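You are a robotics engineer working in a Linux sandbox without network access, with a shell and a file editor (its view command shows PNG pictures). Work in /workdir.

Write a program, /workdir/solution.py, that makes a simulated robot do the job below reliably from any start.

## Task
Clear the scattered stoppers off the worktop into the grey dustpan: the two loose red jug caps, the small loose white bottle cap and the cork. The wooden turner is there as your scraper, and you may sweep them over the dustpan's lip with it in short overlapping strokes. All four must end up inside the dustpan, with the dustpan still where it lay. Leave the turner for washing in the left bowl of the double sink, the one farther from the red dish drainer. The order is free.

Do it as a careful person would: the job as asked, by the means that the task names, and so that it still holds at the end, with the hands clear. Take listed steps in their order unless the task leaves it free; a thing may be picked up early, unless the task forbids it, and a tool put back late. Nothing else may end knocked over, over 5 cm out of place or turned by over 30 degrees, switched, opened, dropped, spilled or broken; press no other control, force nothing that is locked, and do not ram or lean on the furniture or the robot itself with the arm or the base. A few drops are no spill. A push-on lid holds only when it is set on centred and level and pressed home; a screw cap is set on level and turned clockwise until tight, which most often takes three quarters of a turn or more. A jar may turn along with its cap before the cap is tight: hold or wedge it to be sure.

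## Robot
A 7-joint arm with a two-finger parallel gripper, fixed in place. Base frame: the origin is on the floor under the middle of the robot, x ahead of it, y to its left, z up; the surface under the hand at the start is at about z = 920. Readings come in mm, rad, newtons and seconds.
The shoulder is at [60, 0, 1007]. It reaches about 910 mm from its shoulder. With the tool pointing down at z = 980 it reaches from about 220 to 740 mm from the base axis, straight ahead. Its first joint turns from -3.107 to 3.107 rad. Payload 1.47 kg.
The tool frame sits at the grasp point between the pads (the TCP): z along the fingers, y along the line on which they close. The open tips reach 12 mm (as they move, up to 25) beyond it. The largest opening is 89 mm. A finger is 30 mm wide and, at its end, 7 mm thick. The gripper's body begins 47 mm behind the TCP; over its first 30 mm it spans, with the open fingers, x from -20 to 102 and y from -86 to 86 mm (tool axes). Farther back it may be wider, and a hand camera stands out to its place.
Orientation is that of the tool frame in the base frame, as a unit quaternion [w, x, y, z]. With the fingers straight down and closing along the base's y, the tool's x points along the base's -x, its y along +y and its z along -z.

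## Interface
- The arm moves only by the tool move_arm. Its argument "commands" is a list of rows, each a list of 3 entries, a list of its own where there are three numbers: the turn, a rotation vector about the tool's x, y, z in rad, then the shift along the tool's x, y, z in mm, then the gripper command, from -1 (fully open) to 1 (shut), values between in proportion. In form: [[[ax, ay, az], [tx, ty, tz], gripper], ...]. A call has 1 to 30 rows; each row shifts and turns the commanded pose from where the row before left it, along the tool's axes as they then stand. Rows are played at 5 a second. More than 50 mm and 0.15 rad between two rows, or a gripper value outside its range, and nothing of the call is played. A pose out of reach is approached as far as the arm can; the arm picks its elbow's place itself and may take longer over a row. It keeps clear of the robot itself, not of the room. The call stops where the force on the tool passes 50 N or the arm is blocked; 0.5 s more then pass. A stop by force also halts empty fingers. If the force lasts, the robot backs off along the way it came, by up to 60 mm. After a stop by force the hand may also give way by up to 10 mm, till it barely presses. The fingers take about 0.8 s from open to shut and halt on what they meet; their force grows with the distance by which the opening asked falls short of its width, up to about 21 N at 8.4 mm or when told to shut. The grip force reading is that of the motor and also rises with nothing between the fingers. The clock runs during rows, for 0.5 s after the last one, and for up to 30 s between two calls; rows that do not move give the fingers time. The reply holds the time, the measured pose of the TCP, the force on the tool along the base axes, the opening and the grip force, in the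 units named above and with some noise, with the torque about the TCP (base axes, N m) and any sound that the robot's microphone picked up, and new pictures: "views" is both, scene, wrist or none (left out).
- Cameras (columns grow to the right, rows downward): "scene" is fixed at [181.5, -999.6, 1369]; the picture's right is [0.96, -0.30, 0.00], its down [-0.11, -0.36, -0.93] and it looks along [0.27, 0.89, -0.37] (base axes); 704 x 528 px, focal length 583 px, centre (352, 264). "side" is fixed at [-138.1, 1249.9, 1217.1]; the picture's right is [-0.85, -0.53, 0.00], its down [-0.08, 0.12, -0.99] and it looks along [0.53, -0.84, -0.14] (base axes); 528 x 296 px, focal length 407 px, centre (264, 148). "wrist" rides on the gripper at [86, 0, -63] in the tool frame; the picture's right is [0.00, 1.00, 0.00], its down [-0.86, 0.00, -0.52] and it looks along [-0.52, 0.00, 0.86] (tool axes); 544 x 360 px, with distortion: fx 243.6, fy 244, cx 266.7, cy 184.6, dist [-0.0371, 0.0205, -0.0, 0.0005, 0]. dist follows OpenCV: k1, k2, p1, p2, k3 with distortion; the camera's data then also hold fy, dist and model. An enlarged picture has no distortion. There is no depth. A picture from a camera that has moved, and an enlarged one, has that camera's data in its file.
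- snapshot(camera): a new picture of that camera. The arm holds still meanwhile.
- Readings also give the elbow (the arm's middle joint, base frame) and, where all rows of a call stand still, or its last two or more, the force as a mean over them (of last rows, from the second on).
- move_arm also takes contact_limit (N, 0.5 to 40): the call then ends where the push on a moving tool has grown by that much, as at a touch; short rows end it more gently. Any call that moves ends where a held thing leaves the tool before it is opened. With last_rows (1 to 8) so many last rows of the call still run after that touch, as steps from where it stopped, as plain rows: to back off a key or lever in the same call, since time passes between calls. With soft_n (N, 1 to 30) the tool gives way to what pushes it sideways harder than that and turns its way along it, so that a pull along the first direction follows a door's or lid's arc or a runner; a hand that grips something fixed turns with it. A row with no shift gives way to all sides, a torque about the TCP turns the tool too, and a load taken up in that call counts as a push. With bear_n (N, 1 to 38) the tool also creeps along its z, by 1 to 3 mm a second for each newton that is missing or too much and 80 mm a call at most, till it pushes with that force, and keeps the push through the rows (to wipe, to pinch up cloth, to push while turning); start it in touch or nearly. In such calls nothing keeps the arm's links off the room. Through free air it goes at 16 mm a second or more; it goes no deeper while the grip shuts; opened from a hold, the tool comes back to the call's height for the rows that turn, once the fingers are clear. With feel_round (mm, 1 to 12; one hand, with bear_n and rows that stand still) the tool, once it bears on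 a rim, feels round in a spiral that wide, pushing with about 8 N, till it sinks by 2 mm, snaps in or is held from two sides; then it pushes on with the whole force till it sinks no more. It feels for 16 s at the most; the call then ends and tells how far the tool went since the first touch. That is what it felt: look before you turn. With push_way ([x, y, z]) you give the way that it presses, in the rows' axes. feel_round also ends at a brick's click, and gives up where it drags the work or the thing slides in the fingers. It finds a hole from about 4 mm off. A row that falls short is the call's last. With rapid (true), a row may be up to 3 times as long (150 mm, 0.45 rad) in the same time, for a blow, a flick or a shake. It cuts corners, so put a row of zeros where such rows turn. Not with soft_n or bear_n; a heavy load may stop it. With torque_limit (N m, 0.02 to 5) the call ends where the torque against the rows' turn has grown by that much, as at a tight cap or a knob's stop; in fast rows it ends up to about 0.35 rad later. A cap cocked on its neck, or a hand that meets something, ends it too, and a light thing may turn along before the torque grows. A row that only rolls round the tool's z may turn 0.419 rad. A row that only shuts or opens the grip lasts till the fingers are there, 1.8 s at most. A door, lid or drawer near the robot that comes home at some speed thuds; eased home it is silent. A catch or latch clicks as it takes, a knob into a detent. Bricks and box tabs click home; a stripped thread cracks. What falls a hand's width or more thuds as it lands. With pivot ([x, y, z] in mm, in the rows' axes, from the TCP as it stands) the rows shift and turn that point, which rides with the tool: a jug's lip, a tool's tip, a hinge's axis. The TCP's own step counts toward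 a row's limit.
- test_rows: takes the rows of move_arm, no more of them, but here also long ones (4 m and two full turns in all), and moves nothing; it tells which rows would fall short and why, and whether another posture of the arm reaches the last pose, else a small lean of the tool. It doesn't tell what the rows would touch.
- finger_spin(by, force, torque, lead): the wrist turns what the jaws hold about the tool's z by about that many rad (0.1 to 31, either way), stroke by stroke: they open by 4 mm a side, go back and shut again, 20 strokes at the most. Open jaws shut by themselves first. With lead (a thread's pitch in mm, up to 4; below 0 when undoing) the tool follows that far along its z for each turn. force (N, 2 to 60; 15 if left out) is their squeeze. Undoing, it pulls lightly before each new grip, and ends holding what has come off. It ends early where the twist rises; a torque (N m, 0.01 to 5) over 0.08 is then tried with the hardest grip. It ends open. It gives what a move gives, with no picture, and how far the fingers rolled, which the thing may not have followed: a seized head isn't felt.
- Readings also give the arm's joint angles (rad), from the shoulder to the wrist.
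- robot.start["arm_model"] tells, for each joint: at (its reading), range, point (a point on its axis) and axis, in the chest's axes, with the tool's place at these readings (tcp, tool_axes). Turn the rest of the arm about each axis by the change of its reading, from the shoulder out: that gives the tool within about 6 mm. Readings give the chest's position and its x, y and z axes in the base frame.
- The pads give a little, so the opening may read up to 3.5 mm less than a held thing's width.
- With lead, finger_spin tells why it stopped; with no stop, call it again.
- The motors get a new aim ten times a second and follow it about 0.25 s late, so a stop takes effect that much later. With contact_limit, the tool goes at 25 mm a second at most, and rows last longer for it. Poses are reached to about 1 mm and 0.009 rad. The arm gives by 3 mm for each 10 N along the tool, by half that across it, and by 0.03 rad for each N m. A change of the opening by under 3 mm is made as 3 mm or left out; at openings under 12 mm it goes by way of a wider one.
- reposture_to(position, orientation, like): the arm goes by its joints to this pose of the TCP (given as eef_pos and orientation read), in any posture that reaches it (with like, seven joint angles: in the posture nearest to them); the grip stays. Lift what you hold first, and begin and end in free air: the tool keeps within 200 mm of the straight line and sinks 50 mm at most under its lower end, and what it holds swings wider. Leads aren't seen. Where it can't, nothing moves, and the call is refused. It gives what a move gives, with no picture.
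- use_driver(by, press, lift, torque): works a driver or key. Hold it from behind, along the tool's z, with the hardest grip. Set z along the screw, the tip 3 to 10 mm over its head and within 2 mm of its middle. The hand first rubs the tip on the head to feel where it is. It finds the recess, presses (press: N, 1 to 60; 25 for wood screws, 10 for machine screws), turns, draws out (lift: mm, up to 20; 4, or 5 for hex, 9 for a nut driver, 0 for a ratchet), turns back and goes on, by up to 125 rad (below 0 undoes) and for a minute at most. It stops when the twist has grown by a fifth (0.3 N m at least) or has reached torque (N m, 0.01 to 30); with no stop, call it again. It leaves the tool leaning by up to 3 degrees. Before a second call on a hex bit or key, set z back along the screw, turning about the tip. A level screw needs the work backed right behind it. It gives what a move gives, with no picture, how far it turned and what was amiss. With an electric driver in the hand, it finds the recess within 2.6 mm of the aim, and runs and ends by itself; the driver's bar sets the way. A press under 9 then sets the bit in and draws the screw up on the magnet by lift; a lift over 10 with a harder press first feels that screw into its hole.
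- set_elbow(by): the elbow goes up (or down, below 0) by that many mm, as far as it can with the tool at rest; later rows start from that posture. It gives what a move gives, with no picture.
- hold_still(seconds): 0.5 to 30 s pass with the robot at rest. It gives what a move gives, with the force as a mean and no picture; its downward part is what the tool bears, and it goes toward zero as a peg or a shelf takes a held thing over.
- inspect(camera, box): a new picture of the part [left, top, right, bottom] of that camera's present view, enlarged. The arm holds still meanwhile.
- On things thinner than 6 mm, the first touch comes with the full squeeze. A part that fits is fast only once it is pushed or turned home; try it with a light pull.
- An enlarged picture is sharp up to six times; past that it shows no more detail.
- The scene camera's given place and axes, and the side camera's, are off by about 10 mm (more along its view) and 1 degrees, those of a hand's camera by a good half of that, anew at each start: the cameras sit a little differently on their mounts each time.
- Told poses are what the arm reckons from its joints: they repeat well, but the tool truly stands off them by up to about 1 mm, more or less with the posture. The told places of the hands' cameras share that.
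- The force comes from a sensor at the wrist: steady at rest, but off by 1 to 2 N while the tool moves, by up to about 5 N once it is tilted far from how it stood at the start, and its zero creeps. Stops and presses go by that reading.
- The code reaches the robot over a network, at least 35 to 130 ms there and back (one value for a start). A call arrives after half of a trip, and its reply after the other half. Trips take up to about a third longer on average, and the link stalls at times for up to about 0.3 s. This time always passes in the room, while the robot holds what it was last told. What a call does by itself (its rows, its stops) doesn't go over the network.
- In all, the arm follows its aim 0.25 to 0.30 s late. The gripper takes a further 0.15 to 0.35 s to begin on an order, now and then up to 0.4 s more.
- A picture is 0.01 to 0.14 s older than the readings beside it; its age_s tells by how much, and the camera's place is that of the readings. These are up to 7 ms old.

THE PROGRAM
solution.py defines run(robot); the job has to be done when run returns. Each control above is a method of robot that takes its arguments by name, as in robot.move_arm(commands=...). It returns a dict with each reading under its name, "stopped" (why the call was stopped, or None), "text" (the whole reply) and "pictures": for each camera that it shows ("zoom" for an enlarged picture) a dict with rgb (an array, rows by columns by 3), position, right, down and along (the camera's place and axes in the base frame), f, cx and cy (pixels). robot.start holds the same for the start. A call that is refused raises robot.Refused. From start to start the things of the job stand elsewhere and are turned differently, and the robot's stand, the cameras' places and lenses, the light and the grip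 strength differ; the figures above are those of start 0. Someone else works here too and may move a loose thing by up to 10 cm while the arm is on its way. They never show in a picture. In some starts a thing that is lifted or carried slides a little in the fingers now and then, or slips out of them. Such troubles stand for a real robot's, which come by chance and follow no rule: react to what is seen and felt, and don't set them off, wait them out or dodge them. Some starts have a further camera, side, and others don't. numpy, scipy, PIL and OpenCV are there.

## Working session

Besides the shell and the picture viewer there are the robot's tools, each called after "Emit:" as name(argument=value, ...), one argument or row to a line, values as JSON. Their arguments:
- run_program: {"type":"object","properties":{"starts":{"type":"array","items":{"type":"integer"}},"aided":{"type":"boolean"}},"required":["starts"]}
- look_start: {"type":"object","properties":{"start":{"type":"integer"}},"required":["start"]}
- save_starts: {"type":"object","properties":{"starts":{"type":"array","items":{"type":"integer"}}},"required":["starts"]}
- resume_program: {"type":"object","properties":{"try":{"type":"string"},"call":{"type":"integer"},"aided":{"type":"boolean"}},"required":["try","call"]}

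Start 0 reads:
t: 0.0
eef_pos: [294.3, -126.6, 1278.9]
orientation: [0.0, 0.0, 1.0, 0.0]
force: [0.0, 0.0, 0.0]
ft_torque: [0.0, 0.0, 0.0]
gripper_width: 88.8
grasp_force: 0.1
joint angles: [-1.658, -0.604, 0.536, 1.482, 0.358, 2.164, 2.147]
elbow: [98.1, 127.1, 1274.0]
chest position: [-0.1, 0.0, 1007.0]
chest axes: [[1.0, 0.0, 0.0], [0.0, 1.0, 0.0], [0.0, 0.0, 1.0]]
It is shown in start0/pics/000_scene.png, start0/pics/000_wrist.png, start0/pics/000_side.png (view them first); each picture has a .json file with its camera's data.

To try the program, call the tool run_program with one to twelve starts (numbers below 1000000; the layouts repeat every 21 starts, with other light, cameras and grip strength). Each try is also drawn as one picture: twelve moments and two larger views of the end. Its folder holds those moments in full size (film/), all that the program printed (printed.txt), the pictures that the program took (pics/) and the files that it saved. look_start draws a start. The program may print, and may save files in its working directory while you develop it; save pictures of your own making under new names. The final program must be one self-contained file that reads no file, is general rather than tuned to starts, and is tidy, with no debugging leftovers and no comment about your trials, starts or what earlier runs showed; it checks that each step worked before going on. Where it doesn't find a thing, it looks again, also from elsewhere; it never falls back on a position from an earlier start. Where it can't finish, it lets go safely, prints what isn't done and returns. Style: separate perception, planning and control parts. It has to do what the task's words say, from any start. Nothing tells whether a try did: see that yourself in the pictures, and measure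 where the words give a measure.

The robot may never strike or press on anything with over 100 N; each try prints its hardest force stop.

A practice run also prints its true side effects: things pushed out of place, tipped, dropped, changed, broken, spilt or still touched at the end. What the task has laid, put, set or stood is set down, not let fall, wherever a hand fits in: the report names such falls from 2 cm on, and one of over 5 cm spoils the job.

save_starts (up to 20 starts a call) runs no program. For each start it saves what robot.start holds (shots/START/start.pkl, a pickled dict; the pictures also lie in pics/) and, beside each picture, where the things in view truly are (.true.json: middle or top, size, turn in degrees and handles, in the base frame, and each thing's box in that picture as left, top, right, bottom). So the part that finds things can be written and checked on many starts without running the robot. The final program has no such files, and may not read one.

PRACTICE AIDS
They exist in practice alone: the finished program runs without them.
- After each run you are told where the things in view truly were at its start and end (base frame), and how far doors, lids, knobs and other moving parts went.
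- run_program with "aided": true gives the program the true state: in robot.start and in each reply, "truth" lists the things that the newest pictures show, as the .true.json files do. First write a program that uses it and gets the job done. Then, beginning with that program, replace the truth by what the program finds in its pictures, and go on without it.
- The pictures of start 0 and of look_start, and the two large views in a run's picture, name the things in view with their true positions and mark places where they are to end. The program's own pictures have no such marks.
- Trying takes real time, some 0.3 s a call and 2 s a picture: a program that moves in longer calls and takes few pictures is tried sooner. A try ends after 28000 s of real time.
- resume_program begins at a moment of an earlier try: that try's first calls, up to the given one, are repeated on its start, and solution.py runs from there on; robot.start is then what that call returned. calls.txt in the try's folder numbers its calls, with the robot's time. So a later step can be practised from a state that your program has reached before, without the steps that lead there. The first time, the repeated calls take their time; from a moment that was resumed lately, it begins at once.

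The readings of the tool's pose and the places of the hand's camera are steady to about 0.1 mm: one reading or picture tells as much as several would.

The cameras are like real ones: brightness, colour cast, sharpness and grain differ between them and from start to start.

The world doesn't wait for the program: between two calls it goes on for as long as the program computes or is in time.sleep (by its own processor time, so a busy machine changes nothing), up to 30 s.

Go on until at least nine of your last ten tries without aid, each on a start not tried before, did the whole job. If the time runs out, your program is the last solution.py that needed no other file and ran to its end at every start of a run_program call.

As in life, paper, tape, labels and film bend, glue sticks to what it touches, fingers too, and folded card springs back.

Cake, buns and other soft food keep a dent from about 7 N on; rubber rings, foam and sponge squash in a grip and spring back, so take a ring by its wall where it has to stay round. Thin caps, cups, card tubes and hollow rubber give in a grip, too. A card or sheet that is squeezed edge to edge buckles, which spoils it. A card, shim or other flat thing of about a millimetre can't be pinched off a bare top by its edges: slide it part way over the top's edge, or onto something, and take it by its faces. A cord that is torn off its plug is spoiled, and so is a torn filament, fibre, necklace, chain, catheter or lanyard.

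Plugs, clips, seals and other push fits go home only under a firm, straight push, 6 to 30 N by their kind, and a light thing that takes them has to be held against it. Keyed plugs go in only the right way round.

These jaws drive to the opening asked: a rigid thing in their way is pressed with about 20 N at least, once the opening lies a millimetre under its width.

```bash
cd /workdir; ls -laR . | head -50; cat start0/pics/*.json; nproc; free -g; python3 -c "import cv2,scipy,numpy;print(cv2.__version__,scipy.__version__,numpy.__version__)"; pip list 2>/dev/null
```

```text
.:
total 16
drwxr-xr-x  4 agent agent 4096 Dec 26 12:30 .
drwxr-xr-x 22 root  root  4096 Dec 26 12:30 ..
drwxr-xr-x  2 agent agent 4096 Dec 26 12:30 pics
drwxr-xr-x  3 agent agent 4096 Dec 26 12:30 start0

./pics:
total 8
drwxr-xr-x 2 agent agent 4096 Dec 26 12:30 .
drwxr-xr-x 4 agent agent 4096 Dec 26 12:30 ..

./start0:
total 12
drwxr-xr-x 3 agent agent 4096 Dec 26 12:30 .
drwxr-xr-x 4 agent agent 4096 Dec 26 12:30 ..
drwxr-xr-x 2 agent agent 4096 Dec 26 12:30 pics

./start0/pics:
total 1100
drwxr-xr-x 2 agent agent   4096 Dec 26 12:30 .
drwxr-xr-x 3 agent agent   4096 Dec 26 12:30 ..
-rw-r--r-- 1 agent agent    197 Jan  1  1970 000_scene.json
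-rw-r--r-- 1 agent agent 574329 Jan  1  1970 000_scene.png
-rw-r--r-- 1 agent agent    198 Jan  1  1970 000_side.json
-rw-r--r-- 1 agent agent 281859 Jan  1  1970 000_side.png
-rw-r--r-- 1 agent agent    265 Jan  1  1970 000_wrist.json
-rw-r--r-- 1 agent agent 242654 Jan  1  1970 000_wrist.png
{"position": [181.5, -999.6, 1369.0], "right": [0.9555, -0.2951, 0.0], "down": [-0.1104, -0.3574, -0.9274], "along": [0.2737, 0.8861, -0.3741], "f": 583.3, "cx": 352.0, "cy": 264.0, "age_s": 0.036}{"position": [-138.1, 1249.9, 1217.1], "right": [-0.8451, -0.5347, 0.0], "down": [-0.0765, 0.121, -0.9897], "along": [0.5292, -0.8364, -0.1431], "f": 406.6, "cx": 264.0, "cy": 148.0, "age_s": 0.042}{"position": [208.5, -125.0, 1341.9], "right": [-0.0006, 1.0, -0.0005], "down": [0.856, 0.0008, 0.517], "along": [0.517, -0.0, -0.856], "f": 243.6, "cx": 266.7, "cy": 184.6, "fy": 244.0, "dist": [-0.0371, 0.0205, -0.0, 0.0005, 0], "model": "radial", "age_s": 0.052}2
               total        used        free      shared  buff/cache   available
Mem:               3           0           3           0           0           3
Swap:              0           0           0
4.12.0 1.16.1 2.3.5
```

View /workdir/start0/pics/000_scene.png

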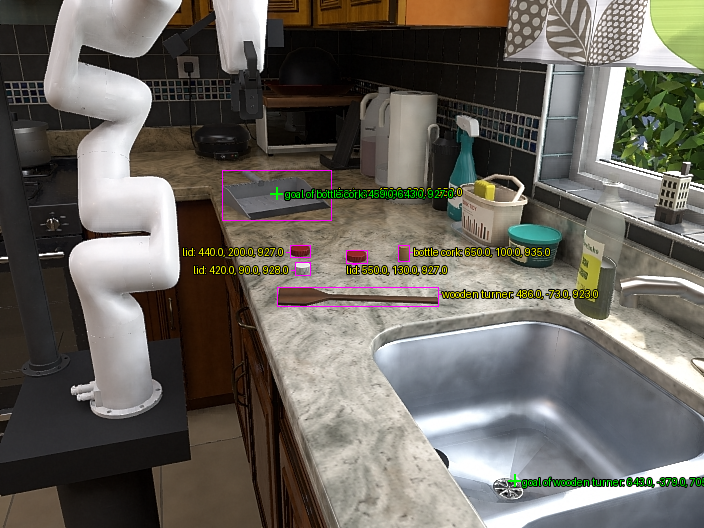

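View /workdir/start0/pics/000_wrist.png

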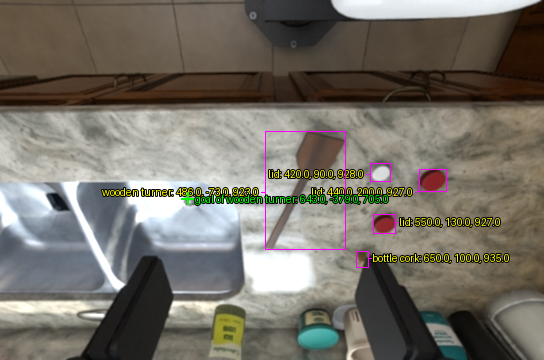

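View /workdir/start0/pics/000_side.png

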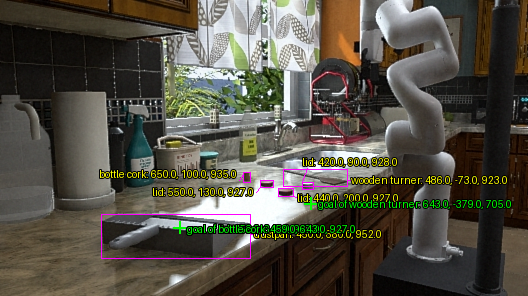

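Emit:
save_starts(
  starts=[0,1,2,3,4,5,6,7,8,9,10,11,12,13,14,15,16,17,18,19],
)

```text
shots/0: start.pkl, pics/000_scene.true.json, pics/000_wrist.true.json, pics/000_side.true.json
shots/1: start.pkl, pics/000_scene.true.json, pics/000_wrist.true.json, pics/000_side.true.json
shots/2: start.pkl, pics/000_scene.true.json, pics/000_wrist.true.json, pics/000_side.true.json
shots/3: start.pkl, pics/000_scene.true.json, pics/000_wrist.true.json, pics/000_side.true.json
shots/4: start.pkl, pics/000_scene.true.json, pics/000_wrist.true.json, pics/000_side.true.json
shots/5: start.pkl, pics/000_scene.true.json, pics/000_wrist.true.json, pics/000_side.true.json
shots/6: start.pkl, pics/000_scene.true.json, pics/000_wrist.true.json, pics/000_side.true.json
shots/7: start.pkl, pics/000_scene.true.json, pics/000_wrist.true.json, pics/000_side.true.json
shots/8: start.pkl, pics/000_scene.true.json, pics/000_wrist.true.json, pics/000_side.true.json
shots/9: start.pkl, pics/000_scene.true.json, pics/000_wrist.true.json, pics/000_side.true.json
shots/10: start.pkl, pics/000_scene.true.json, pics/000_wrist.true.json, pics/000_side.true.json
shots/11: start.pkl, pics/000_scene.true.json, pics/000_wrist.true.json, pics/000_side.true.json
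shots/12: start.pkl, pics/000_scene.true.json, pics/000_wrist.true.json, pics/000_side.true.json
shots/13: start.pkl, pics/000_scene.true.json, pics/000_wrist.true.json, pics/000_side.true.json
shots/14: start.pkl, pics/000_scene.true.json, pics/000_wrist.true.json, pics/000_side.true.json
shots/15: start.pkl, pics/000_scene.true.json, pics/000_wrist.true.json, pics/000_side.true.json
shots/16: start.pkl, pics/000_scene.true.json, pics/000_wrist.true.json, pics/000_side.true.json
shots/17: start.pkl, pics/000_scene.true.json, pics/000_wrist.true.json, pics/000_side.true.json
shots/18: start.pkl, pics/000_scene.true.json, pics/000_wrist.true.json, pics/000_side.true.json
shots/19: start.pkl, pics/000_scene.true.json, pics/000_wrist.true.json, pics/000_side.true.json
```

```bash
cd /workdir; ls shots/0 shots/0/pics; cat shots/0/pics/000_scene.true.json; echo; cat shots/0/pics/000_wrist.true.json; echo; python3 -c "
import pickle
d=pickle.load(open('shots/0/start.pkl','rb'))
for k,v in d.items():
    if k=='pictures':
        for c,p in v.items(): print(c,{a:(b if a!='rgb' else b.shape) for a,b in p.items()})
    else: print(k,':',v)
"
```

```text
shots/0:
pics
start.pkl

shots/0/pics:
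000_scene.json
000_scene.png
000_scene.true.json
000_side.json
000_side.png
000_side.true.json
000_wrist.json
000_wrist.png
000_wrist.true.json
{"time_s": 0.0, "things": [{"name": "lid", "centre": [440.0, 200.0, 927.0], "size": [45.0, 44.0, 14.0], "yaw": -90.0, "tilt": 0, "foot_top_z": [920.0, 934.0], "box": [290, 245, 310, 257]}, {"name": "dustpan", "centre": [450.0, 680.0, 952.0], "size": [343.0, 245.0, 64.0], "yaw": -76.0, "tilt": 0, "foot_top_z": [920.0, 984.0], "handles": [[420.0, 795.0, 969.0]], "box": [222, 170, 331, 220]}, {"name": "lid", "centre": [550.0, 130.0, 927.0], "size": [45.0, 44.0, 14.0], "yaw": -90.0, "tilt": 0, "foot_top_z": [920.0, 934.0], "box": [346, 250, 367, 263]}, {"name": "lid", "centre": [420.0, 90.0, 928.0], "size": [32.0, 32.0, 16.0], "yaw": -90.0, "tilt": 0, "foot_top_z": [920.0, 936.0], "box": [295, 262, 310, 275]}, {"name": "bottle cork", "centre": [650.0, 100.0, 935.0], "size": [24.0, 24.0, 30.0], "yaw": -175.0, "tilt": 0, "foot_top_z": [920.0, 950.0], "box": [398, 245, 409, 261]}, {"name": "wooden turner", "centre": [486.0, -73.0, 923.0], "size": [68.0, 297.0, 7.0], "yaw": 69.0, "tilt": 0, "foot_top_z": [920.0, 927.0], "box": [277, 287, 438, 306]}, {"name": "left sink bowl", "top": [643.0, -379.0, 705.0], "size": [305.0, 323.0], "yaw": -90.0}]}
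{"time_s": 0.0, "things": [{"name": "lid", "centre": [440.0, 200.0, 927.0], "size": [45.0, 44.0, 14.0], "yaw": -90.0, "tilt": 0, "foot_top_z": [920.0, 934.0], "box": [419, 169, 446, 191]}, {"name": "dustpan", "centre": [450.0, 680.0, 952.0], "size": [343.0, 245.0, 64.0], "yaw": -76.0, "tilt": 0, "foot_top_z": [920.0, 984.0], "handles": [[420.0, 795.0, 969.0]]}, {"name": "lid", "centre": [550.0, 130.0, 927.0], "size": [45.0, 44.0, 14.0], "yaw": -90.0, "tilt": 0, "foot_top_z": [920.0, 934.0], "box": [373, 214, 395, 233]}, {"name": "lid", "centre": [420.0, 90.0, 928.0], "size": [32.0, 32.0, 16.0], "yaw": -90.0, "tilt": 0, "foot_top_z": [920.0, 936.0], "box": [370, 163, 390, 181]}, {"name": "bottle cork", "centre": [650.0, 100.0, 935.0], "size": [24.0, 24.0, 30.0], "yaw": -175.0, "tilt": 0, "foot_top_z": [920.0, 950.0], "box": [356, 251, 368, 267]}, {"name": "wooden turner", "centre": [486.0, -73.0, 923.0], "size": [68.0, 297.0, 7.0], "yaw": 69.0, "tilt": 0, "foot_top_z": [920.0, 927.0], "box": [265, 131, 345, 249]}, {"name": "left sink bowl", "top": [643.0, -379.0, 705.0], "size": [305.0, 323.0], "yaw": -90.0}]}
stopped : None
text : t: 0.0
eef_pos: [294.3, -126.6, 1278.9]
orientation: [0.0, 0.0, 1.0, 0.0]
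force: [0.0, 0.0, 0.0]
ft_torque: [0.0, 0.0, 0.0]
gripper_width: 88.8
grasp_force: 0.1
joint angles: [-1.658, -0.604, 0.536, 1.482, 0.358, 2.164, 2.147]
elbow: [98.1, 127.1, 1274.0]
chest position: [-0.1, 0.0, 1007.0]
chest axes: [[1.0, 0.0, 0.0], [0.0, 1.0, 0.0], [0.0, 0.0, 1.0]]
t : 0.0
eef_pos : [294.3, -126.6, 1278.9]
orientation : [0.0, 0.0, 1.0, 0.0]
force : [0.0, 0.0, 0.0]
ft_torque : [0.0, 0.0, 0.0]
gripper_width : 88.8
grasp_force : 0.1
joint angles : [-1.658, -0.604, 0.536, 1.482, 0.358, 2.164, 2.147]
elbow : [98.1, 127.1, 1274.0]
chest position : [-0.1, 0.0, 1007.0]
chest axes : [[1.0, 0.0, 0.0], [0.0, 1.0, 0.0], [0.0, 0.0, 1.0]]
scene {'position': array([ 181.5, -999.6, 1369. ]), 'right': array([ 0.9555, -0.2951,  0.    ]), 'down': array([-0.1104, -0.3574, -0.9274]), 'along': array([ 0.2737,  0.8861, -0.3741]), 'f': 583.3, 'cx': 352.0, 'cy': 264.0, 'age_s': 0.036, 'rgb': (528, 704, 3)}
wrist {'position': array([ 208.5, -125. , 1341.9]), 'right': array([-6.e-04,  1.e+00, -5.e-04]), 'down': array([8.56e-01, 8.00e-04, 5.17e-01]), 'along': array([ 0.517, -0.   , -0.856]), 'f': 243.6, 'cx': 266.7, 'cy': 184.6, 'fy': 244.0, 'dist': array([-0.0371,  0.0205, -0.    ,  0.0005,  0.    ]), 'model': 'radial', 'age_s': 0.052, 'rgb': (360, 544, 3)}
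side {'position': array([-138.1, 1249.9, 1217.1]), 'right': array([-0.8451, -0.5347,  0.    ]), 'down': array([-0.0765,  0.121 , -0.9897]), 'along': array([ 0.5292, -0.8364, -0.1431]), 'f': 406.6, 'cx': 264.0, 'cy': 148.0, 'age_s': 0.042, 'rgb': (296, 528, 3)}
arm_model : {'at': [-1.65736, -0.60441, 0.53634, 1.48178, 0.35797, 2.16456, 2.14623], 'range': [[-3.05433, 3.05433], [-2.02458, 2.05949], [-3.05433, 3.05433], [-0.05236, 3.15905], [-3.05433, 3.05433], [-1.65806, 3.10669], [-3.05433, 3.05433]], 'point': [[60.0, 0.0, 0.0], [60.0, 0.0, 0.0], [74.4, 165.9, 241.1], [97.9, 126.6, 266.7], [253.0, -62.8, 518.6], [253.0, -62.8, 518.6], [294.3, -126.6, 421.6]], 'axis': [[0.0, 0.0, 1.0], [0.9963, -0.0864, 0.0], [0.0491, 0.5661, 0.8229], [0.8927, 0.3447, -0.2904], [0.4506, -0.6955, 0.5597], [0.8392, 0.5438, 0.0], [0.0001, -0.0001, -1.0]], 'slides': [False, False, False, False, False, False, False], 'tcp': [294.3, -126.6, 271.8], 'tool_axes': [[-1.0, 0.0006, -0.0001], [0.0006, 1.0, -0.0001], [0.0001, -0.0001, -1.0]]}
```

Emit:
save_starts(
  starts=[20,21,22,42],
)

```text
shots/20: start.pkl, pics/000_scene.true.json, pics/000_wrist.true.json, pics/000_side.true.json
shots/21: start.pkl, pics/000_scene.true.json, pics/000_wrist.true.json, pics/000_side.true.json
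shots/22: start.pkl, pics/000_scene.true.json, pics/000_wrist.true.json, pics/000_side.true.json
shots/42: start.pkl, pics/000_scene.true.json, pics/000_wrist.true.json, pics/000_side.true.json
```

```bash
cd /workdir; cat > summ.py <<'E'
import json,pickle,sys,glob
import numpy as np
for s in sorted(int(x.split('/')[-1]) for x in glob.glob('shots/*')):
    d=pickle.load(open(f'shots/{s}/start.pkl','rb'))
    T={}
    print('==',s,d['eef_pos'],d['orientation'],d['chest_position'] if 'chest_position' in d else '',list(d['pictures']), d['pictures']['scene']['position'], d['pictures']['scene']['along'], d['pictures']['scene']['f'],d['pictures']['wrist']['f'])
    print('   ',[l for l in d['text'].split('\n') if 'joint' in l or 'chest p' in l])
    seen=set()
    for c in d['pictures']:
        t=json.load(open(f'shots/{s}/pics/000_{c}.true.json'))['things']
        for o in t:
            key=(o['name'],tuple(o.get('centre',o.get('top'))))
            if key in seen: continue
            seen.add(key)
            print('    ',o['name'],o.get('centre',o.get('top')),o['size'],o['yaw'],o.get('tilt'),o.get('handles',''))
E
python3 summ.py
```

```text
== 0 [294.3, -126.6, 1278.9] [0.0, 0.0, 1.0, 0.0]  ['scene', 'wrist', 'side'] [ 181.5 -999.6 1369. ] [ 0.2737  0.8861 -0.3741] 583.3 243.6
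    ['joint angles: [-1.658, -0.604, 0.536, 1.482, 0.358, 2.164, 2.147]', 'chest position: [-0.1, 0.0, 1007.0]']
     lid [440.0, 200.0, 927.0] [45.0, 44.0, 14.0] -90.0 0 
     dustpan [450.0, 680.0, 952.0] [343.0, 245.0, 64.0] -76.0 0 [[420.0, 795.0, 969.0]]
     lid [550.0, 130.0, 927.0] [45.0, 44.0, 14.0] -90.0 0 
     lid [420.0, 90.0, 928.0] [32.0, 32.0, 16.0] -90.0 0 
     bottle cork [650.0, 100.0, 935.0] [24.0, 24.0, 30.0] -175.0 0 
     wooden turner [486.0, -73.0, 923.0] [68.0, 297.0, 7.0] 69.0 0 
     left sink bowl [643.0, -379.0, 705.0] [305.0, 323.0] -90.0 None 
== 1 [161.6, 381.7, 1228.4] [0.0, -0.001, 1.0, 0.0]  ['scene', 'wrist', 'side'] [ 925.4  111.5 1925.8] [-0.5402  0.2347 -0.8081] 483.0 243.6
    ['joint angles: [1.279, -0.136, 0.026, 1.421, 0.003, 1.857, -1.836]', 'chest position: [-0.0, -0.1, 1007.0]']
     lid [134.0, 488.0, 927.0] [45.0, 44.0, 14.0] -45.0 0 
     dustpan [15.0, 728.0, 952.0] [343.0, 245.0, 64.0] 30.0 0 [[-88.0, 668.0, 969.0]]
     lid [261.0, 516.0, 927.0] [45.0, 44.0, 14.0] -45.0 0 
     lid [198.0, 396.0, 928.0] [32.0, 32.0, 16.0] -45.0 0 
     bottle cork [66.0, 466.0, 935.0] [24.0, 24.0, 30.0] -44.0 0 
     wooden turner [498.0, 448.0, 923.0] [68.0, 297.0, 7.0] 114.0 0 
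     left sink bowl [687.0, 222.0, 705.0] [305.0, 323.0] -45.0 None 
== 2 [313.3, 66.4, 1299.4] [0.0, -0.001, 1.0, 0.0]  ['scene', 'wrist', 'side'] [ 265.5 -927.8 1595.1] [ 0.1809  0.8209 -0.5416] 520.7 243.6
    ['joint angles: [1.223, -0.496, -0.482, 1.382, -0.274, 2.19, -2.512]', 'chest position: [-0.1, -0.0, 1007.0]']
     lid [440.0, 200.0, 927.0] [45.0, 44.0, 14.0] -90.0 0 
     dustpan [517.0, 556.0, 952.0] [343.0, 245.0, 64.0] 152.0 0 [[622.0, 500.0, 969.0]]
     lid [550.0, 130.0, 927.0] [45.0, 44.0, 14.0] -90.0 0 
     lid [420.0, 90.0, 928.0] [32.0, 32.0, 16.0] -90.0 0 
     bottle cork [549.0, 62.0, 935.0] [24.0, 24.0, 30.0] -163.0 0 
     wooden turner [529.0, -64.0, 923.0] [68.0, 297.0, 7.0] -116.0 0 
     left sink bowl [642.0, -379.0, 705.0] [305.0, 323.0] -90.0 None 
== 3 [360.7, -152.3, 1244.0] [0.0, 0.0, 1.0, 0.0]  ['scene', 'wrist', 'side'] [ 691.7  954.9 2037.7] [-0.1322 -0.6449 -0.7527] 725.3 243.6
    ['joint angles: [-0.67, -0.3, 0.143, 1.522, 0.045, 1.916, 2.623]', 'chest position: [-0.1, -0.1, 1007.0]']
     lid [523.0, -99.0, 927.0] [45.0, 44.0, 14.0] -135.0 0 
     dustpan [775.0, 156.0, 952.0] [343.0, 245.0, 64.0] -147.0 0 [[875.0, 221.0, 969.0]]
     lid [552.0, -226.0, 927.0] [45.0, 44.0, 14.0] -135.0 0 
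     lid [431.0, -163.0, 928.0] [32.0, 32.0, 16.0] -135.0 0 
     bottle cork [497.0, -184.0, 935.0] [24.0, 24.0, 30.0] 139.0 0 
     wooden turner [538.0, -398.0, 923.0] [68.0, 297.0, 7.0] -38.0 0 
     left sink bowl [257.0, -651.0, 705.0] [305.0, 323.0] -135.0 None 
== 4 [315.2, -58.3, 1303.7] [0.001, 0.002, 1.0, 0.0]  ['scene', 'wrist', 'side'] [ 166.2  740.6 1915.6] [ 0.2232 -0.4539 -0.8626] 521.7 243.6
    ['joint angles: [-1.634, -0.616, 0.588, 1.33, 0.442, 2.292, 2.314]', 'chest position: [-0.0, -0.2, 1007.0]']
     lid [390.0, 200.0, 927.0] [45.0, 44.0, 14.0] -90.0 0 
     dustpan [476.0, 460.0, 952.0] [343.0, 245.0, 64.0] -25.0 0 [[368.0, 510.0, 969.0]]
     lid [500.0, 130.0, 927.0] [45.0, 44.0, 14.0] -90.0 0 
     lid [370.0, 90.0, 928.0] [32.0, 32.0, 16.0] -90.0 0 
     bottle cork [491.0, 246.0, 935.0] [24.0, 24.0, 30.0] -178.0 0 
     wooden turner [531.0, -76.0, 923.0] [68.0, 297.0, 7.0] -70.0 0 
     left sink bowl [592.0, -379.0, 705.0] [305.0, 323.0] -90.0 None 
== 5 [219.2, 407.3, 1204.1] [0.0, -0.001, 1.0, 0.0]  ['scene', 'wrist', 'side'] [1161.    79.6 1746.7] [-0.711   0.1986 -0.6746] 479.6 243.6
    ['joint angles: [1.187, -0.03, 0.01, 1.382, 0.0, 1.787, -1.944]', 'chest position: [0.0, 0.1, 1007.0]']
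     lid [170.0, 453.0, 927.0] [45.0, 44.0, 14.0] -45.0 0 
     dustpan [27.0, 718.0, 952.0] [343.0, 245.0, 64.0] 141.0 0 [[118.0, 642.0, 969.0]]
     lid [297.0, 481.0, 927.0] [45.0, 44.0, 14.0] -45.0 0 
     lid [233.0, 361.0, 928.0] [32.0, 32.0, 16.0] -45.0 0 
     bottle cork [402.0, 557.0, 935.0] [24.0, 24.0, 30.0] 87.0 0 
     wooden turner [460.0, 375.0, 923.0] [68.0, 297.0, 7.0] -54.0 0 
     left sink bowl [722.0, 187.0, 705.0] [305.0, 323.0] -45.0 None Traceback (most recent call last):
  File "/workdir/summ.py", line 15, in <module>
    print('    ',o['name'],o.get('centre',o.get('top')),o['size'],o['yaw'],o.get('tilt'),o.get('handles',''))
                                                        ~^^^^^^^^
KeyError: 'size'
```

```bash
cd /workdir; cat shots/5/pics/000_scene.true.json; sed -i "s/o\['size'\],o\['yaw'\]/o.get('size'),o.get('yaw')/" summ.py; python3 summ.py | tail -n +46 | cut -c1-190
```

```text
{"time_s": 0.0, "things": [{"name": "lid", "centre": [170.0, 453.0, 927.0], "size": [45.0, 44.0, 14.0], "yaw": -45.0, "tilt": 0, "foot_top_z": [920.0, 934.0], "box": [371, 231, 387, 244]}, {"name": "dustpan", "centre": [27.0, 718.0, 952.0], "size": [343.0, 245.0, 64.0], "yaw": 141.0, "tilt": 0, "foot_top_z": [920.0, 984.0], "handles": [[118.0, 642.0, 969.0]], "box": [404, 166, 495, 217]}, {"name": "lid", "centre": [297.0, 481.0, 927.0], "size": [45.0, 44.0, 14.0], "yaw": -45.0, "tilt": 0, "foot_top_z": [920.0, 934.0], "box": [395, 258, 413, 273]}, {"name": "lid", "centre": [233.0, 361.0, 928.0], "size": [32.0, 32.0, 16.0], "yaw": -45.0, "tilt": 0, "foot_top_z": [920.0, 936.0], "box": [347, 251, 359, 263]}, {"name": "bottle cork", "centre": [402.0, 557.0, 935.0], "size": [24.0, 24.0, 30.0], "yaw": 87.0, "tilt": 0, "foot_top_z": [920.0, 950.0], "box": [442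, 278, 453, 293]}, {"name": "wooden turner", "centre": [460.0, 375.0, 923.0], "size": [68.0, 297.0, 7.0], "yaw": -54.0, "tilt": 0, "foot_top_z": [920.0, 927.0], "box": [334, 287, 446, 363]}, {"name": "left sink bowl", "top": [722.0, 187.0, 705.0], "size": [305.0, 323.0], "yaw": -45.0}, {"name": "cutlery cupboard right drawer", "centre": [235.0, 499.0, 765.0], "handles": [[77.0, 340.0, 784.0]], "moves": "slides", "axis": [-0.71, -0.71, 0.0], "now": 0.0, "shut_open": [0.0, 420.0]}]}== 5 [219.2, 407.3, 1204.1] [0.0, -0.001, 1.0, 0.0]  ['scene', 'wrist', 'side'] [1161.    79.6 1746.7] [-0.711   0.1986 -0.6746] 479.6 243.6
    ['joint angles: [1.187, -0.03, 0.01, 1.382, 0.0, 1.787, -1.944]', 'chest position: [0.0, 0.1, 1007.0]']
     lid [170.0, 453.0, 927.0] [45.0, 44.0, 14.0] -45.0 0 
     dustpan [27.0, 718.0, 952.0] [343.0, 245.0, 64.0] 141.0 0 [[118.0, 642.0, 969.0]]
     lid [297.0, 481.0, 927.0] [45.0, 44.0, 14.0] -45.0 0 
     lid [233.0, 361.0, 928.0] [32.0, 32.0, 16.0] -45.0 0 
     bottle cork [402.0, 557.0, 935.0] [24.0, 24.0, 30.0] 87.0 0 
     wooden turner [460.0, 375.0, 923.0] [68.0, 297.0, 7.0] -54.0 0 
     left sink bowl [722.0, 187.0, 705.0] [305.0, 323.0] -45.0 None 
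     cutlery cupboard right drawer [235.0, 499.0, 765.0] None None None [[77.0, 340.0, 784.0]]
== 6 [306.1, 94.7, 1288.7] [0.0, 0.0, 1.0, 0.0]  ['scene', 'wrist', 'side'] [-445.5  680.9 1866.1] [ 0.5669 -0.2008 -0.799 ] 574.5 243.6
    ['joint angles: [1.452, -0.557, -0.515, 1.435, -0.323, 2.176, -2.327]', 'chest position: [-0.1, 0.0, 1006.8]']
     lid [170.0, 453.0, 927.0] [45.0, 44.0, 14.0] -45.0 0 
     dustpan [89.0, 770.0, 952.0] [343.0, 245.0, 64.0] -44.0 0 [[3.0, 852.0, 969.0]]
     lid [297.0, 481.0, 927.0] [45.0, 44.0, 14.0] -45.0 0 
     lid [233.0, 361.0, 928.0] [32.0, 32.0, 16.0] -45.0 0 
     bottle cork [389.0, 656.0, 935.0] [24.0, 24.0, 30.0] 124.0 0 
     wooden turner [254.0, 218.0, 923.0] [68.0, 297.0, 7.0] 41.0 0 
     left sink bowl [722.0, 187.0, 705.0] [305.0, 323.0] -45.0 None 
== 7 [51.2, 316.2, 1285.8] [0.0, 0.0, 1.0, 0.0]  ['scene', 'wrist', 'side'] [-557.7 1020.8 2126.1] [ 0.4743 -0.3646 -0.8013] 701.2 243.6
    ['joint angles: [1.566, -0.264, 0.024, 1.346, 0.007, 2.059, -1.55]', 'chest position: [0.2, 0.0, 1007.0]']
     lid [170.0, 453.0, 927.0] [45.0, 44.0, 14.0] -45.0 0 
     dustpan [12.0, 728.0, 952.0] [343.0, 245.0, 64.0] -104.0 0 [[40.0, 843.0, 969.0]]
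     lid [297.0, 481.0, 927.0] [45.0, 44.0, 14.0] -45.0 0 
     lid [233.0, 361.0, 928.0] [32.0, 32.0, 16.0] -45.0 0 
     bottle cork [105.0, 491.0, 935.0] [24.0, 24.0, 30.0] 105.0 0 
     wooden turner [541.0, 448.0, 923.0] [68.0, 297.0, 7.0] 134.0 0 
     left sink bowl [722.0, 187.0, 705.0] [305.0, 323.0] -45.0 None 
== 8 [314.2, -62.8, 1268.5] [0.0, 0.0, 1.0, 0.0]  ['scene', 'wrist', 'side'] [ 149.4  810.9 1806.8] [ 0.2866 -0.5298 -0.7982] 558.6 243.6
    ['joint angles: [-1.599, -0.717, 0.555, 1.531, 0.443, 2.199, 2.251]', 'chest position: [-0.0, 0.0, 1007.1]']
     lid [440.0, 200.0, 927.0] [45.0, 44.0, 14.0] -90.0 0 
     dustpan [466.0, 490.0, 952.0] [343.0, 245.0, 64.0] -178.0 0 [[584.0, 494.0, 969.0]]
     lid [550.0, 130.0, 927.0] [45.0, 44.0, 14.0] -90.0 0 
     lid [420.0, 90.0, 928.0] [32.0, 32.0, 16.0] -90.0 0 
     bottle cork [695.0, 430.0, 935.0] [24.0, 24.0, 30.0] 84.0 0 
     wooden turner [694.0, -69.0, 923.0] [68.0, 297.0, 7.0] 164.0 0 
     left sink bowl [643.0, -379.0, 705.0] [305.0, 323.0] -90.0 None 
== 9 [277.1, 276.4, 1226.7] [0.0, 0.001, 1.0, 0.0]  ['scene', 'wrist', 'side'] [ 402.3  950.  1865. ] [-0.0562 -0.5755 -0.8159] 566.7 243.6
    ['joint angles: [0.899, -0.283, 0.005, 1.569, 0.002, 1.855, -2.236]', 'chest position: [-0.0, -0.0, 1007.1]']
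     lid [390.0, 250.0, 927.0] [45.0, 44.0, 14.0] -90.0 0 
     dustpan [339.0, 559.0, 952.0] [343.0, 245.0, 64.0] 90.0 0 [[338.0, 440.0, 969.0]]
     lid [500.0, 180.0, 927.0] [45.0, 44.0, 14.0] -90.0 0 
     lid [370.0, 140.0, 928.0] [32.0, 32.0, 16.0] -90.0 0 
     bottle cork [678.0, 72.0, 935.0] [24.0, 24.0, 30.0] -47.0 0 
     wooden turner [389.0, 55.0, 923.0] [68.0, 297.0, 7.0] -95.0 0 
== 10 [375.4, 270.4, 1200.4] [0.0, 0.0, 1.0, 0.001]  ['scene', 'wrist', 'side'] [ 235.8  -20.9 2164.6] [ 0.2175  0.1387 -0.9662] 565.5 243.6
    ['joint angles: [0.731, -0.115, -0.021, 1.489, -0.002, 1.766, -2.431]', 'chest position: [-0.2, 0.1, 1006.9]']
     lid [440.0, 200.0, 927.0] [45.0, 44.0, 14.0] -90.0 0 
     dustpan [424.0, 518.0, 952.0] [343.0, 245.0, 64.0] 91.0 0 [[426.0, 399.0, 969.0]]
     lid [550.0, 130.0, 927.0] [45.0, 44.0, 14.0] -90.0 0 
     lid [420.0, 90.0, 928.0] [32.0, 32.0, 16.0] -90.0 0 
     bottle cork [702.0, 395.0, 935.0] [24.0, 24.0, 30.0] -7.0 0 
     wooden turner [608.0, -105.0, 923.0] [68.0, 297.0, 7.0] -129.0 0 
     left sink bowl [642.0, -379.0, 705.0] [305.0, 323.0] -90.0 None 
== 11 [189.3, -342.3, 1213.8] [0.001, 0.003, 1.0, 0.0]  ['scene', 'wrist', 'side'] [ 296.4 1009.7 1987.7] [ 0.166  -0.7438 -0.6475] 725.3 243.6
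    ['joint angles: [-1.218, -0.26, 0.007, 1.59, 0.002, 1.81, 1.936]', 'chest position: [0.0, -0.1, 1006.9]']
     lid [523.0, -99.0, 927.0] [45.0, 44.0, 14.0] -135.0 0 
     dustpan [834.0, 126.0, 952.0] [343.0, 245.0, 64.0] 53.0 0 [[763.0, 31.0, 969.0]]
     lid [552.0, -226.0, 927.0] [45.0, 44.0, 14.0] -135.0 0 
     lid [431.0, -163.0, 928.0] [32.0, 32.0, 16.0] -135.0 0 
     bottle cork [680.0, -351.0, 935.0] [24.0, 24.0, 30.0] 50.0 0 
     wooden turner [396.0, -429.0, 923.0] [68.0, 297.0, 7.0] -152.0 0 
     left sink bowl [257.0, -651.0, 705.0] [305.0, 323.0] -135.0 None 
== 12 [339.7, -180.5, 1251.6] [0.0, -0.001, 1.0, 0.0]  ['scene', 'wrist', 'side'] [ 837.5 -451.2 1965.4] [-0.3475  0.4517 -0.8217] 488.1 243.6
    ['joint angles: [-0.585, -0.295, 0.009, 1.496, 0.002, 1.939, 2.564]', 'chest position: [0.1, -0.0, 1006.8]']
     lid [390.0, 250.0, 927.0] [45.0, 44.0, 14.0] -90.0 0 
     dustpan [450.0, 533.0, 952.0] [343.0, 245.0, 64.0] 124.0 0 [[517.0, 435.0, 969.0]]
     lid [500.0, 180.0, 927.0] [45.0, 44.0, 14.0] -90.0 0 
     lid [370.0, 140.0, 928.0] [32.0, 32.0, 16.0] -90.0 0 
     bottle cork [681.0, 320.0, 935.0] [24.0, 24.0, 30.0] -28.0 0 
     wooden turner [391.0, -29.0, 923.0] [68.0, 297.0, 7.0] -97.0 0 
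     left sink bowl [593.0, -329.0, 705.0] [305.0, 323.0] -90.0 None 
     dish liquid bottle [683.0, -58.0, 1044.0] [92.0, 53.0, 248.0] -172.0 0 
== 13 [99.0, 379.0, 1246.1] [0.0, -0.001, 1.0, -0.001]  ['scene', 'wrist', 'side'] [1108.3  140.4 1828.6] [-0.6666  0.1404 -0.732 ] 484.2 243.6
    ['joint angles: [1.391, -0.148, 0.065, 1.375, 0.01, 1.916, -1.684]', 'chest position: [-0.0, -0.2, 1006.9]']
     lid [170.0, 453.0, 927.0] [45.0, 44.0, 14.0] -45.0 0 
     dustpan [-29.0, 705.0, 952.0] [343.0, 245.0, 64.0] -46.0 0 [[-111.0, 791.0, 969.0]]
     lid [297.0, 481.0, 927.0] [45.0, 44.0, 14.0] -45.0 0 
     lid [233.0, 361.0, 928.0] [32.0, 32.0, 16.0] -45.0 0 
     bottle cork [413.0, 546.0, 935.0] [24.0, 24.0, 30.0] 37.0 0 
     wooden turner [423.0, 275.0, 923.0] [68.0, 297.0, 7.0] -50.0 0 
     left sink bowl [722.0, 187.0, 705.0] [305.0, 323.0] -45.0 None 
== 14 [-47.7, 455.3, 1174.3] [0.0, -0.001, 1.0, 0.0]  ['scene', 'wrist', 'side'] [1004.7 -138.9 1781.4] [-0.5856  0.3977 -0.7063] 485.6 243.6
    ['joint angles: [1.737, 0.035, 0.068, 1.4, -0.002, 1.705, -1.339]', 'chest position: [-0.2, -0.1, 1007.0]']
     lid [170.0, 453.0, 927.0] [45.0, 44.0, 14.0] -45.0 0 
     dustpan [96.0, 688.0, 952.0] [343.0, 245.0, 64.0] 39.0 0 [[4.0, 613.0, 969.0]]
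     lid [297.0, 481.0, 927.0] [45.0, 44.0, 14.0] -45.0 0 
     lid [233.0, 361.0, 928.0] [32.0, 32.0, 16.0] -45.0 0 
     bottle cork [221.0, 568.0, 935.0] [24.0, 24.0, 30.0] -87.0 0 
     wooden turner [439.0, 316.0, 923.0] [68.0, 297.0, 7.0] 127.0 0 
     left sink bowl [722.0, 187.0, 705.0] [305.0, 323.0] -45.0 None 
== 15 [312.9, 69.1, 1258.7] [-0.001, -0.001, 1.0, 0.001]  ['scene', 'wrist', 'side'] [1222.5   78.5 1668.7] [-0.7533  0.2204 -0.6196] 488.0 243.6
    ['joint angles: [1.365, -0.654, -0.503, 1.597, -0.347, 2.108, -2.372]', 'chest position: [-0.0, -0.1, 1007.0]']
     lid [170.0, 453.0, 927.0] [45.0, 44.0, 14.0] -45.0 0 
     dustpan [-13.0, 765.0, 952.0] [343.0, 245.0, 64.0] 36.0 0 [[-110.0, 696.0, 969.0]]
     lid [297.0, 481.0, 927.0] [45.0, 44.0, 14.0] -45.0 0 
     lid [233.0, 361.0, 928.0] [32.0, 32.0, 16.0] -45.0 0 
     bottle cork [239.0, 603.0, 935.0] [24.0, 24.0, 30.0] 40.0 0 
     wooden turner [479.0, 433.0, 923.0] [68.0, 297.0, 7.0] -128.0 0 
     left sink bowl [722.0, 187.0, 705.0] [305.0, 323.0] -45.0 None 
== 16 [92.1, 363.8, 1263.8] [0.0, 0.0, 1.0, 0.0]  ['scene', 'wrist', 'side'] [1258.7   68.2 1607.6] [-0.7877  0.212  -0.5785] 499.2 243.6
    ['joint angles: [1.461, -0.161, 0.017, 1.326, 0.003, 1.976, -1.663]', 'chest position: [0.0, 0.0, 1006.9]']
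     lid [170.0, 453.0, 927.0] [45.0, 44.0, 14.0] -45.0 0 
     dustpan [13.0, 683.0, 952.0] [343.0, 245.0, 64.0] -98.0 0 [[30.0, 801.0, 969.0]]
     lid [297.0, 481.0, 927.0] [45.0, 44.0, 14.0] -45.0 0 
     lid [233.0, 361.0, 928.0] [32.0, 32.0, 16.0] -45.0 0 
     bottle cork [266.0, 405.0, 935.0] [24.0, 24.0, 30.0] 21.0 0 
     wooden turner [516.0, 375.0, 923.0] [68.0, 297.0, 7.0] -76.0 0 
     left sink bowl [722.0, 187.0, 705.0] [305.0, 323.0] -45.0 None 
== 17 [319.0, -28.3, 1283.8] [0.001, 0.001, 1.0, -0.001]  ['scene', 'wrist', 'side'] [ 610.5  818.6 2169.2] [-0.054  -0.5539 -0.8309] 703.6 243.6
    ['joint angles: [1.81, -0.901, -0.517, 1.388, -0.675, 2.471, -2.229]', 'chest position: [0.2, -0.0, 1007.2]']
     lid [594.0, -28.0, 927.0] [45.0, 44.0, 14.0] -135.0 0 
     dustpan [801.0, 157.0, 952.0] [343.0, 245.0, 64.0] 164.0 0 [[915.0, 124.0, 969.0]]
     lid [622.0, -156.0, 927.0] [45.0, 44.0, 14.0] -135.0 0 
     lid [502.0, -92.0, 928.0] [32.0, 32.0, 16.0] -135.0 0 
     bottle cork [740.0, -267.0, 935.0] [24.0, 24.0, 30.0] -145.0 0 
     wooden turner [402.0, -219.0, 923.0] [68.0, 297.0, 7.0] -97.0 0 
     left sink bowl [328.0, -581.0, 705.0] [305.0, 323.0] -135.0 None 
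== 18 [277.7, 159.5, 1302.2] [0.0, 0.0, 1.0, -0.001]  ['scene', 'wrist', 'side'] [-169.9 1064.9 2036.8] [ 0.3733 -0.5497 -0.7473] 725.3 243.6
    ['joint angles: [0.956, -0.367, -0.188, 1.36, -0.08, 2.143, -2.405]', 'chest position: [-0.0, -0.0, 1006.9]']
     lid [390.0, 250.0, 927.0] [45.0, 44.0, 14.0] -90.0 0 
     dustpan [440.0, 506.0, 952.0] [343.0, 245.0, 64.0] -122.0 0 [[502.0, 607.0, 969.0]]
     lid [500.0, 180.0, 927.0] [45.0, 44.0, 14.0] -90.0 0 
     lid [370.0, 140.0, 928.0] [32.0, 32.0, 16.0] -90.0 0 
     bottle cork [668.0, 378.0, 935.0] [24.0, 24.0, 30.0] 26.0 0 
     wooden turner [443.0, -50.0, 923.0] [68.0, 297.0, 7.0] -64.0 0 
     left sink bowl [592.0, -329.0, 705.0] [305.0, 323.0] -90.0 None 
== 19 [295.9, 122.6, 1228.7] [0.001, 0.0, 1.0, 0.0]  ['scene', 'wrist', 'side'] [  897.  -1045.5  1916.1] [-0.2865  0.7264 -0.6247] 615.8 243.6
    ['joint angles: [1.58, -0.723, -0.508, 1.735, -0.37, 2.037, -2.129]', 'chest position: [0.0, 0.1, 1007.1]']
     lid [440.0, 250.0, 927.0] [45.0, 44.0, 14.0] -90.0 0 
     dustpan [465.0, 643.0, 952.0] [343.0, 245.0, 64.0] -79.0 0 [[442.0, 759.0, 969.0]]
     lid [550.0, 180.0, 927.0] [45.0, 44.0, 14.0] -90.0 0 
     lid [420.0, 140.0, 928.0] [32.0, 32.0, 16.0] -90.0 0 
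     bottle cork [662.0, 275.0, 935.0] [24.0, 24.0, 30.0] 34.0 0 
     wooden turner [491.0, -24.0, 923.0] [68.0, 297.0, 7.0] -120.0 0 
     left sink bowl [642.0, -329.0, 705.0] [305.0, 323.0] -90.0 None 
== 20 [187.3, -319.7, 1237.6] [-0.002, 0.0, 1.0, 0.001]  ['scene', 'wrist', 'side'] [ 692.6  560.9 1850.9] [-0.1698 -0.557  -0.813 ] 514.1 243.6
    ['joint angles: [-1.187, -0.284, -0.002, 1.534, -0.003, 1.894, 1.953]', 'chest position: [0.1, -0.1, 1007.2]']
     lid [523.0, -99.0, 927.0] [45.0, 44.0, 14.0] -135.0 0 
     dustpan [780.0, 76.0, 952.0] [343.0, 245.0, 64.0] 119.0 0 [[838.0, -27.0, 969.0]]
     lid [552.0, -226.0, 927.0] [45.0, 44.0, 14.0] -135.0 0 
     lid [431.0, -163.0, 928.0] [32.0, 32.0, 16.0] -135.0 0 
     bottle cork [530.0, -168.0, 935.0] [24.0, 24.0, 30.0] 60.0 0 
     wooden turner [312.0, -325.0, 923.0] [68.0, 297.0, 7.0] -131.0 0 
     left sink bowl [257.0, -651.0, 705.0] [305.0, 323.0] -135.0 None 
== 21 [385.0, 71.4, 1232.3] [0.0, -0.001, 1.0, 0.001]  ['scene', 'wrist', 'side'] [-245.2  873.6 2264.2] [ 0.4009 -0.3706 -0.8378] 725.3 243.6
    ['joint angles: [1.731, -0.705, -0.764, 1.548, -0.536, 2.075, -2.323]', 'chest position: [0.1, 0.1, 1006.9]']
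     lid [440.0, 200.0, 927.0] [45.0, 44.0, 14.0] -90.0 0 
     dustpan [450.0, 680.0, 952.0] [343.0, 245.0, 64.0] -76.0 0 [[421.0, 795.0, 969.0]]
     lid [550.0, 130.0, 927.0] [45.0, 44.0, 14.0] -90.0 0 
     lid [420.0, 90.0, 928.0] [32.0, 32.0, 16.0] -90.0 0 
     bottle cork [650.0, 100.0, 935.0] [24.0, 24.0, 30.0] -175.0 0 
     wooden turner [486.0, -73.0, 923.0] [68.0, 297.0, 7.0] 69.0 0 
     left sink bowl [642.0, -379.0, 705.0] [305.0, 323.0] -90.0 None 
== 22 [247.1, 383.8, 1238.5] [0.0, 0.0, 1.0, 0.001]  ['scene', 'wrist', 'side'] [-245.9  864.9 1942.7] [ 0.3259 -0.3489 -0.8787] 550.7 243.6
    ['joint angles: [1.112, 0.0, 0.005, 1.237, 0.0, 1.904, -2.025]', 'chest position: [-0.1, 0.0, 1006.9]']
     lid [134.0, 488.0, 927.0] [45.0, 44.0, 14.0] -45.0 0 
     dustpan [15.0, 728.0, 952.0] [343.0, 245.0, 64.0] 30.0 0 [[-88.0, 668.0, 969.0]]
     lid [261.0, 516.0, 927.0] [45.0, 44.0, 14.0] -45.0 0 
     lid [198.0, 396.0, 928.0] [32.0, 32.0, 16.0] -45.0 0 
     bottle cork [66.0, 466.0, 935.0] [24.0, 24.0, 30.0] -44.0 0 
     wooden turner [498.0, 448.0, 923.0] [68.0, 297.0, 7.0] 114.0 0 
     left sink bowl [687.0, 222.0, 705.0] [305.0, 323.0] -45.0 None 
== 42 [282.8, 366.0, 1209.4] [0.001, -0.001, 1.0, 0.0]  ['scene', 'wrist', 'side'] [ 911.2 -932.6 1456.1] [-0.4079  0.7857 -0.4651] 510.4 243.6
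    ['joint angles: [0.897, -0.056, 0.122, 1.395, 0.005, 1.799, -2.124]', 'chest position: [-0.0, 0.1, 1007.1]']
     lid [440.0, 200.0, 927.0] [45.0, 44.0, 14.0] -90.0 0 
     dustpan [450.0, 680.0, 952.0] [343.0, 245.0, 64.0] -76.0 0 [[420.0, 795.0, 969.0]]
     lid [550.0, 130.0, 927.0] [45.0, 44.0, 14.0] -90.0 0 
     lid [420.0, 90.0, 928.0] [32.0, 32.0, 16.0] -90.0 0 
     bottle cork [650.0, 100.0, 935.0] [24.0, 24.0, 30.0] -175.0 0 
     wooden turner [486.0, -73.0, 923.0] [68.0, 297.0, 7.0] 69.0 0 
     left sink bowl [643.0, -379.0, 705.0] [305.0, 323.0] -90.0 None 
```

```bash
cd /workdir; cat > mont.py <<'E'
import pickle,sys,cv2,numpy as np
def mont(ims,cols,w=None):
    h0,w0=ims[0].shape[:2]
    if w: ims=[cv2.resize(i,(w,int(h0*w/w0)),interpolation=cv2.INTER_AREA) for i in ims]
    while len(ims)%cols: ims.append(np.zeros_like(ims[0]))
    return np.vstack([np.hstack(ims[i:i+cols]) for i in range(0,len(ims),cols)])
if __name__=='__main__':
    cam=sys.argv[1]; out=sys.argv[2]; cols=int(sys.argv[3]); ss=sys.argv[4:]
    ims=[]
    for s in ss:
        d=pickle.load(open(f'shots/{s}/start.pkl','rb'))
        im=d['pictures'][cam]['rgb'][:,:,::-1].copy()
        cv2.putText(im,s,(5,25),0,0.9,(0,255,255),2)
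        ims.append(im)
    cv2.imwrite(out,mont(ims,cols))
E
mkdir -p v; python3 mont.py scene v/s1.png 3 1 2 3 4 5 6;python3 mont.py scene v/s2.png 3 7 8 9 10 11 12; python3 mont.py wrist v/w1.png 3 0 1 2 3 4 5 6 7 8 9 10 11
```

```text
(no output)
```

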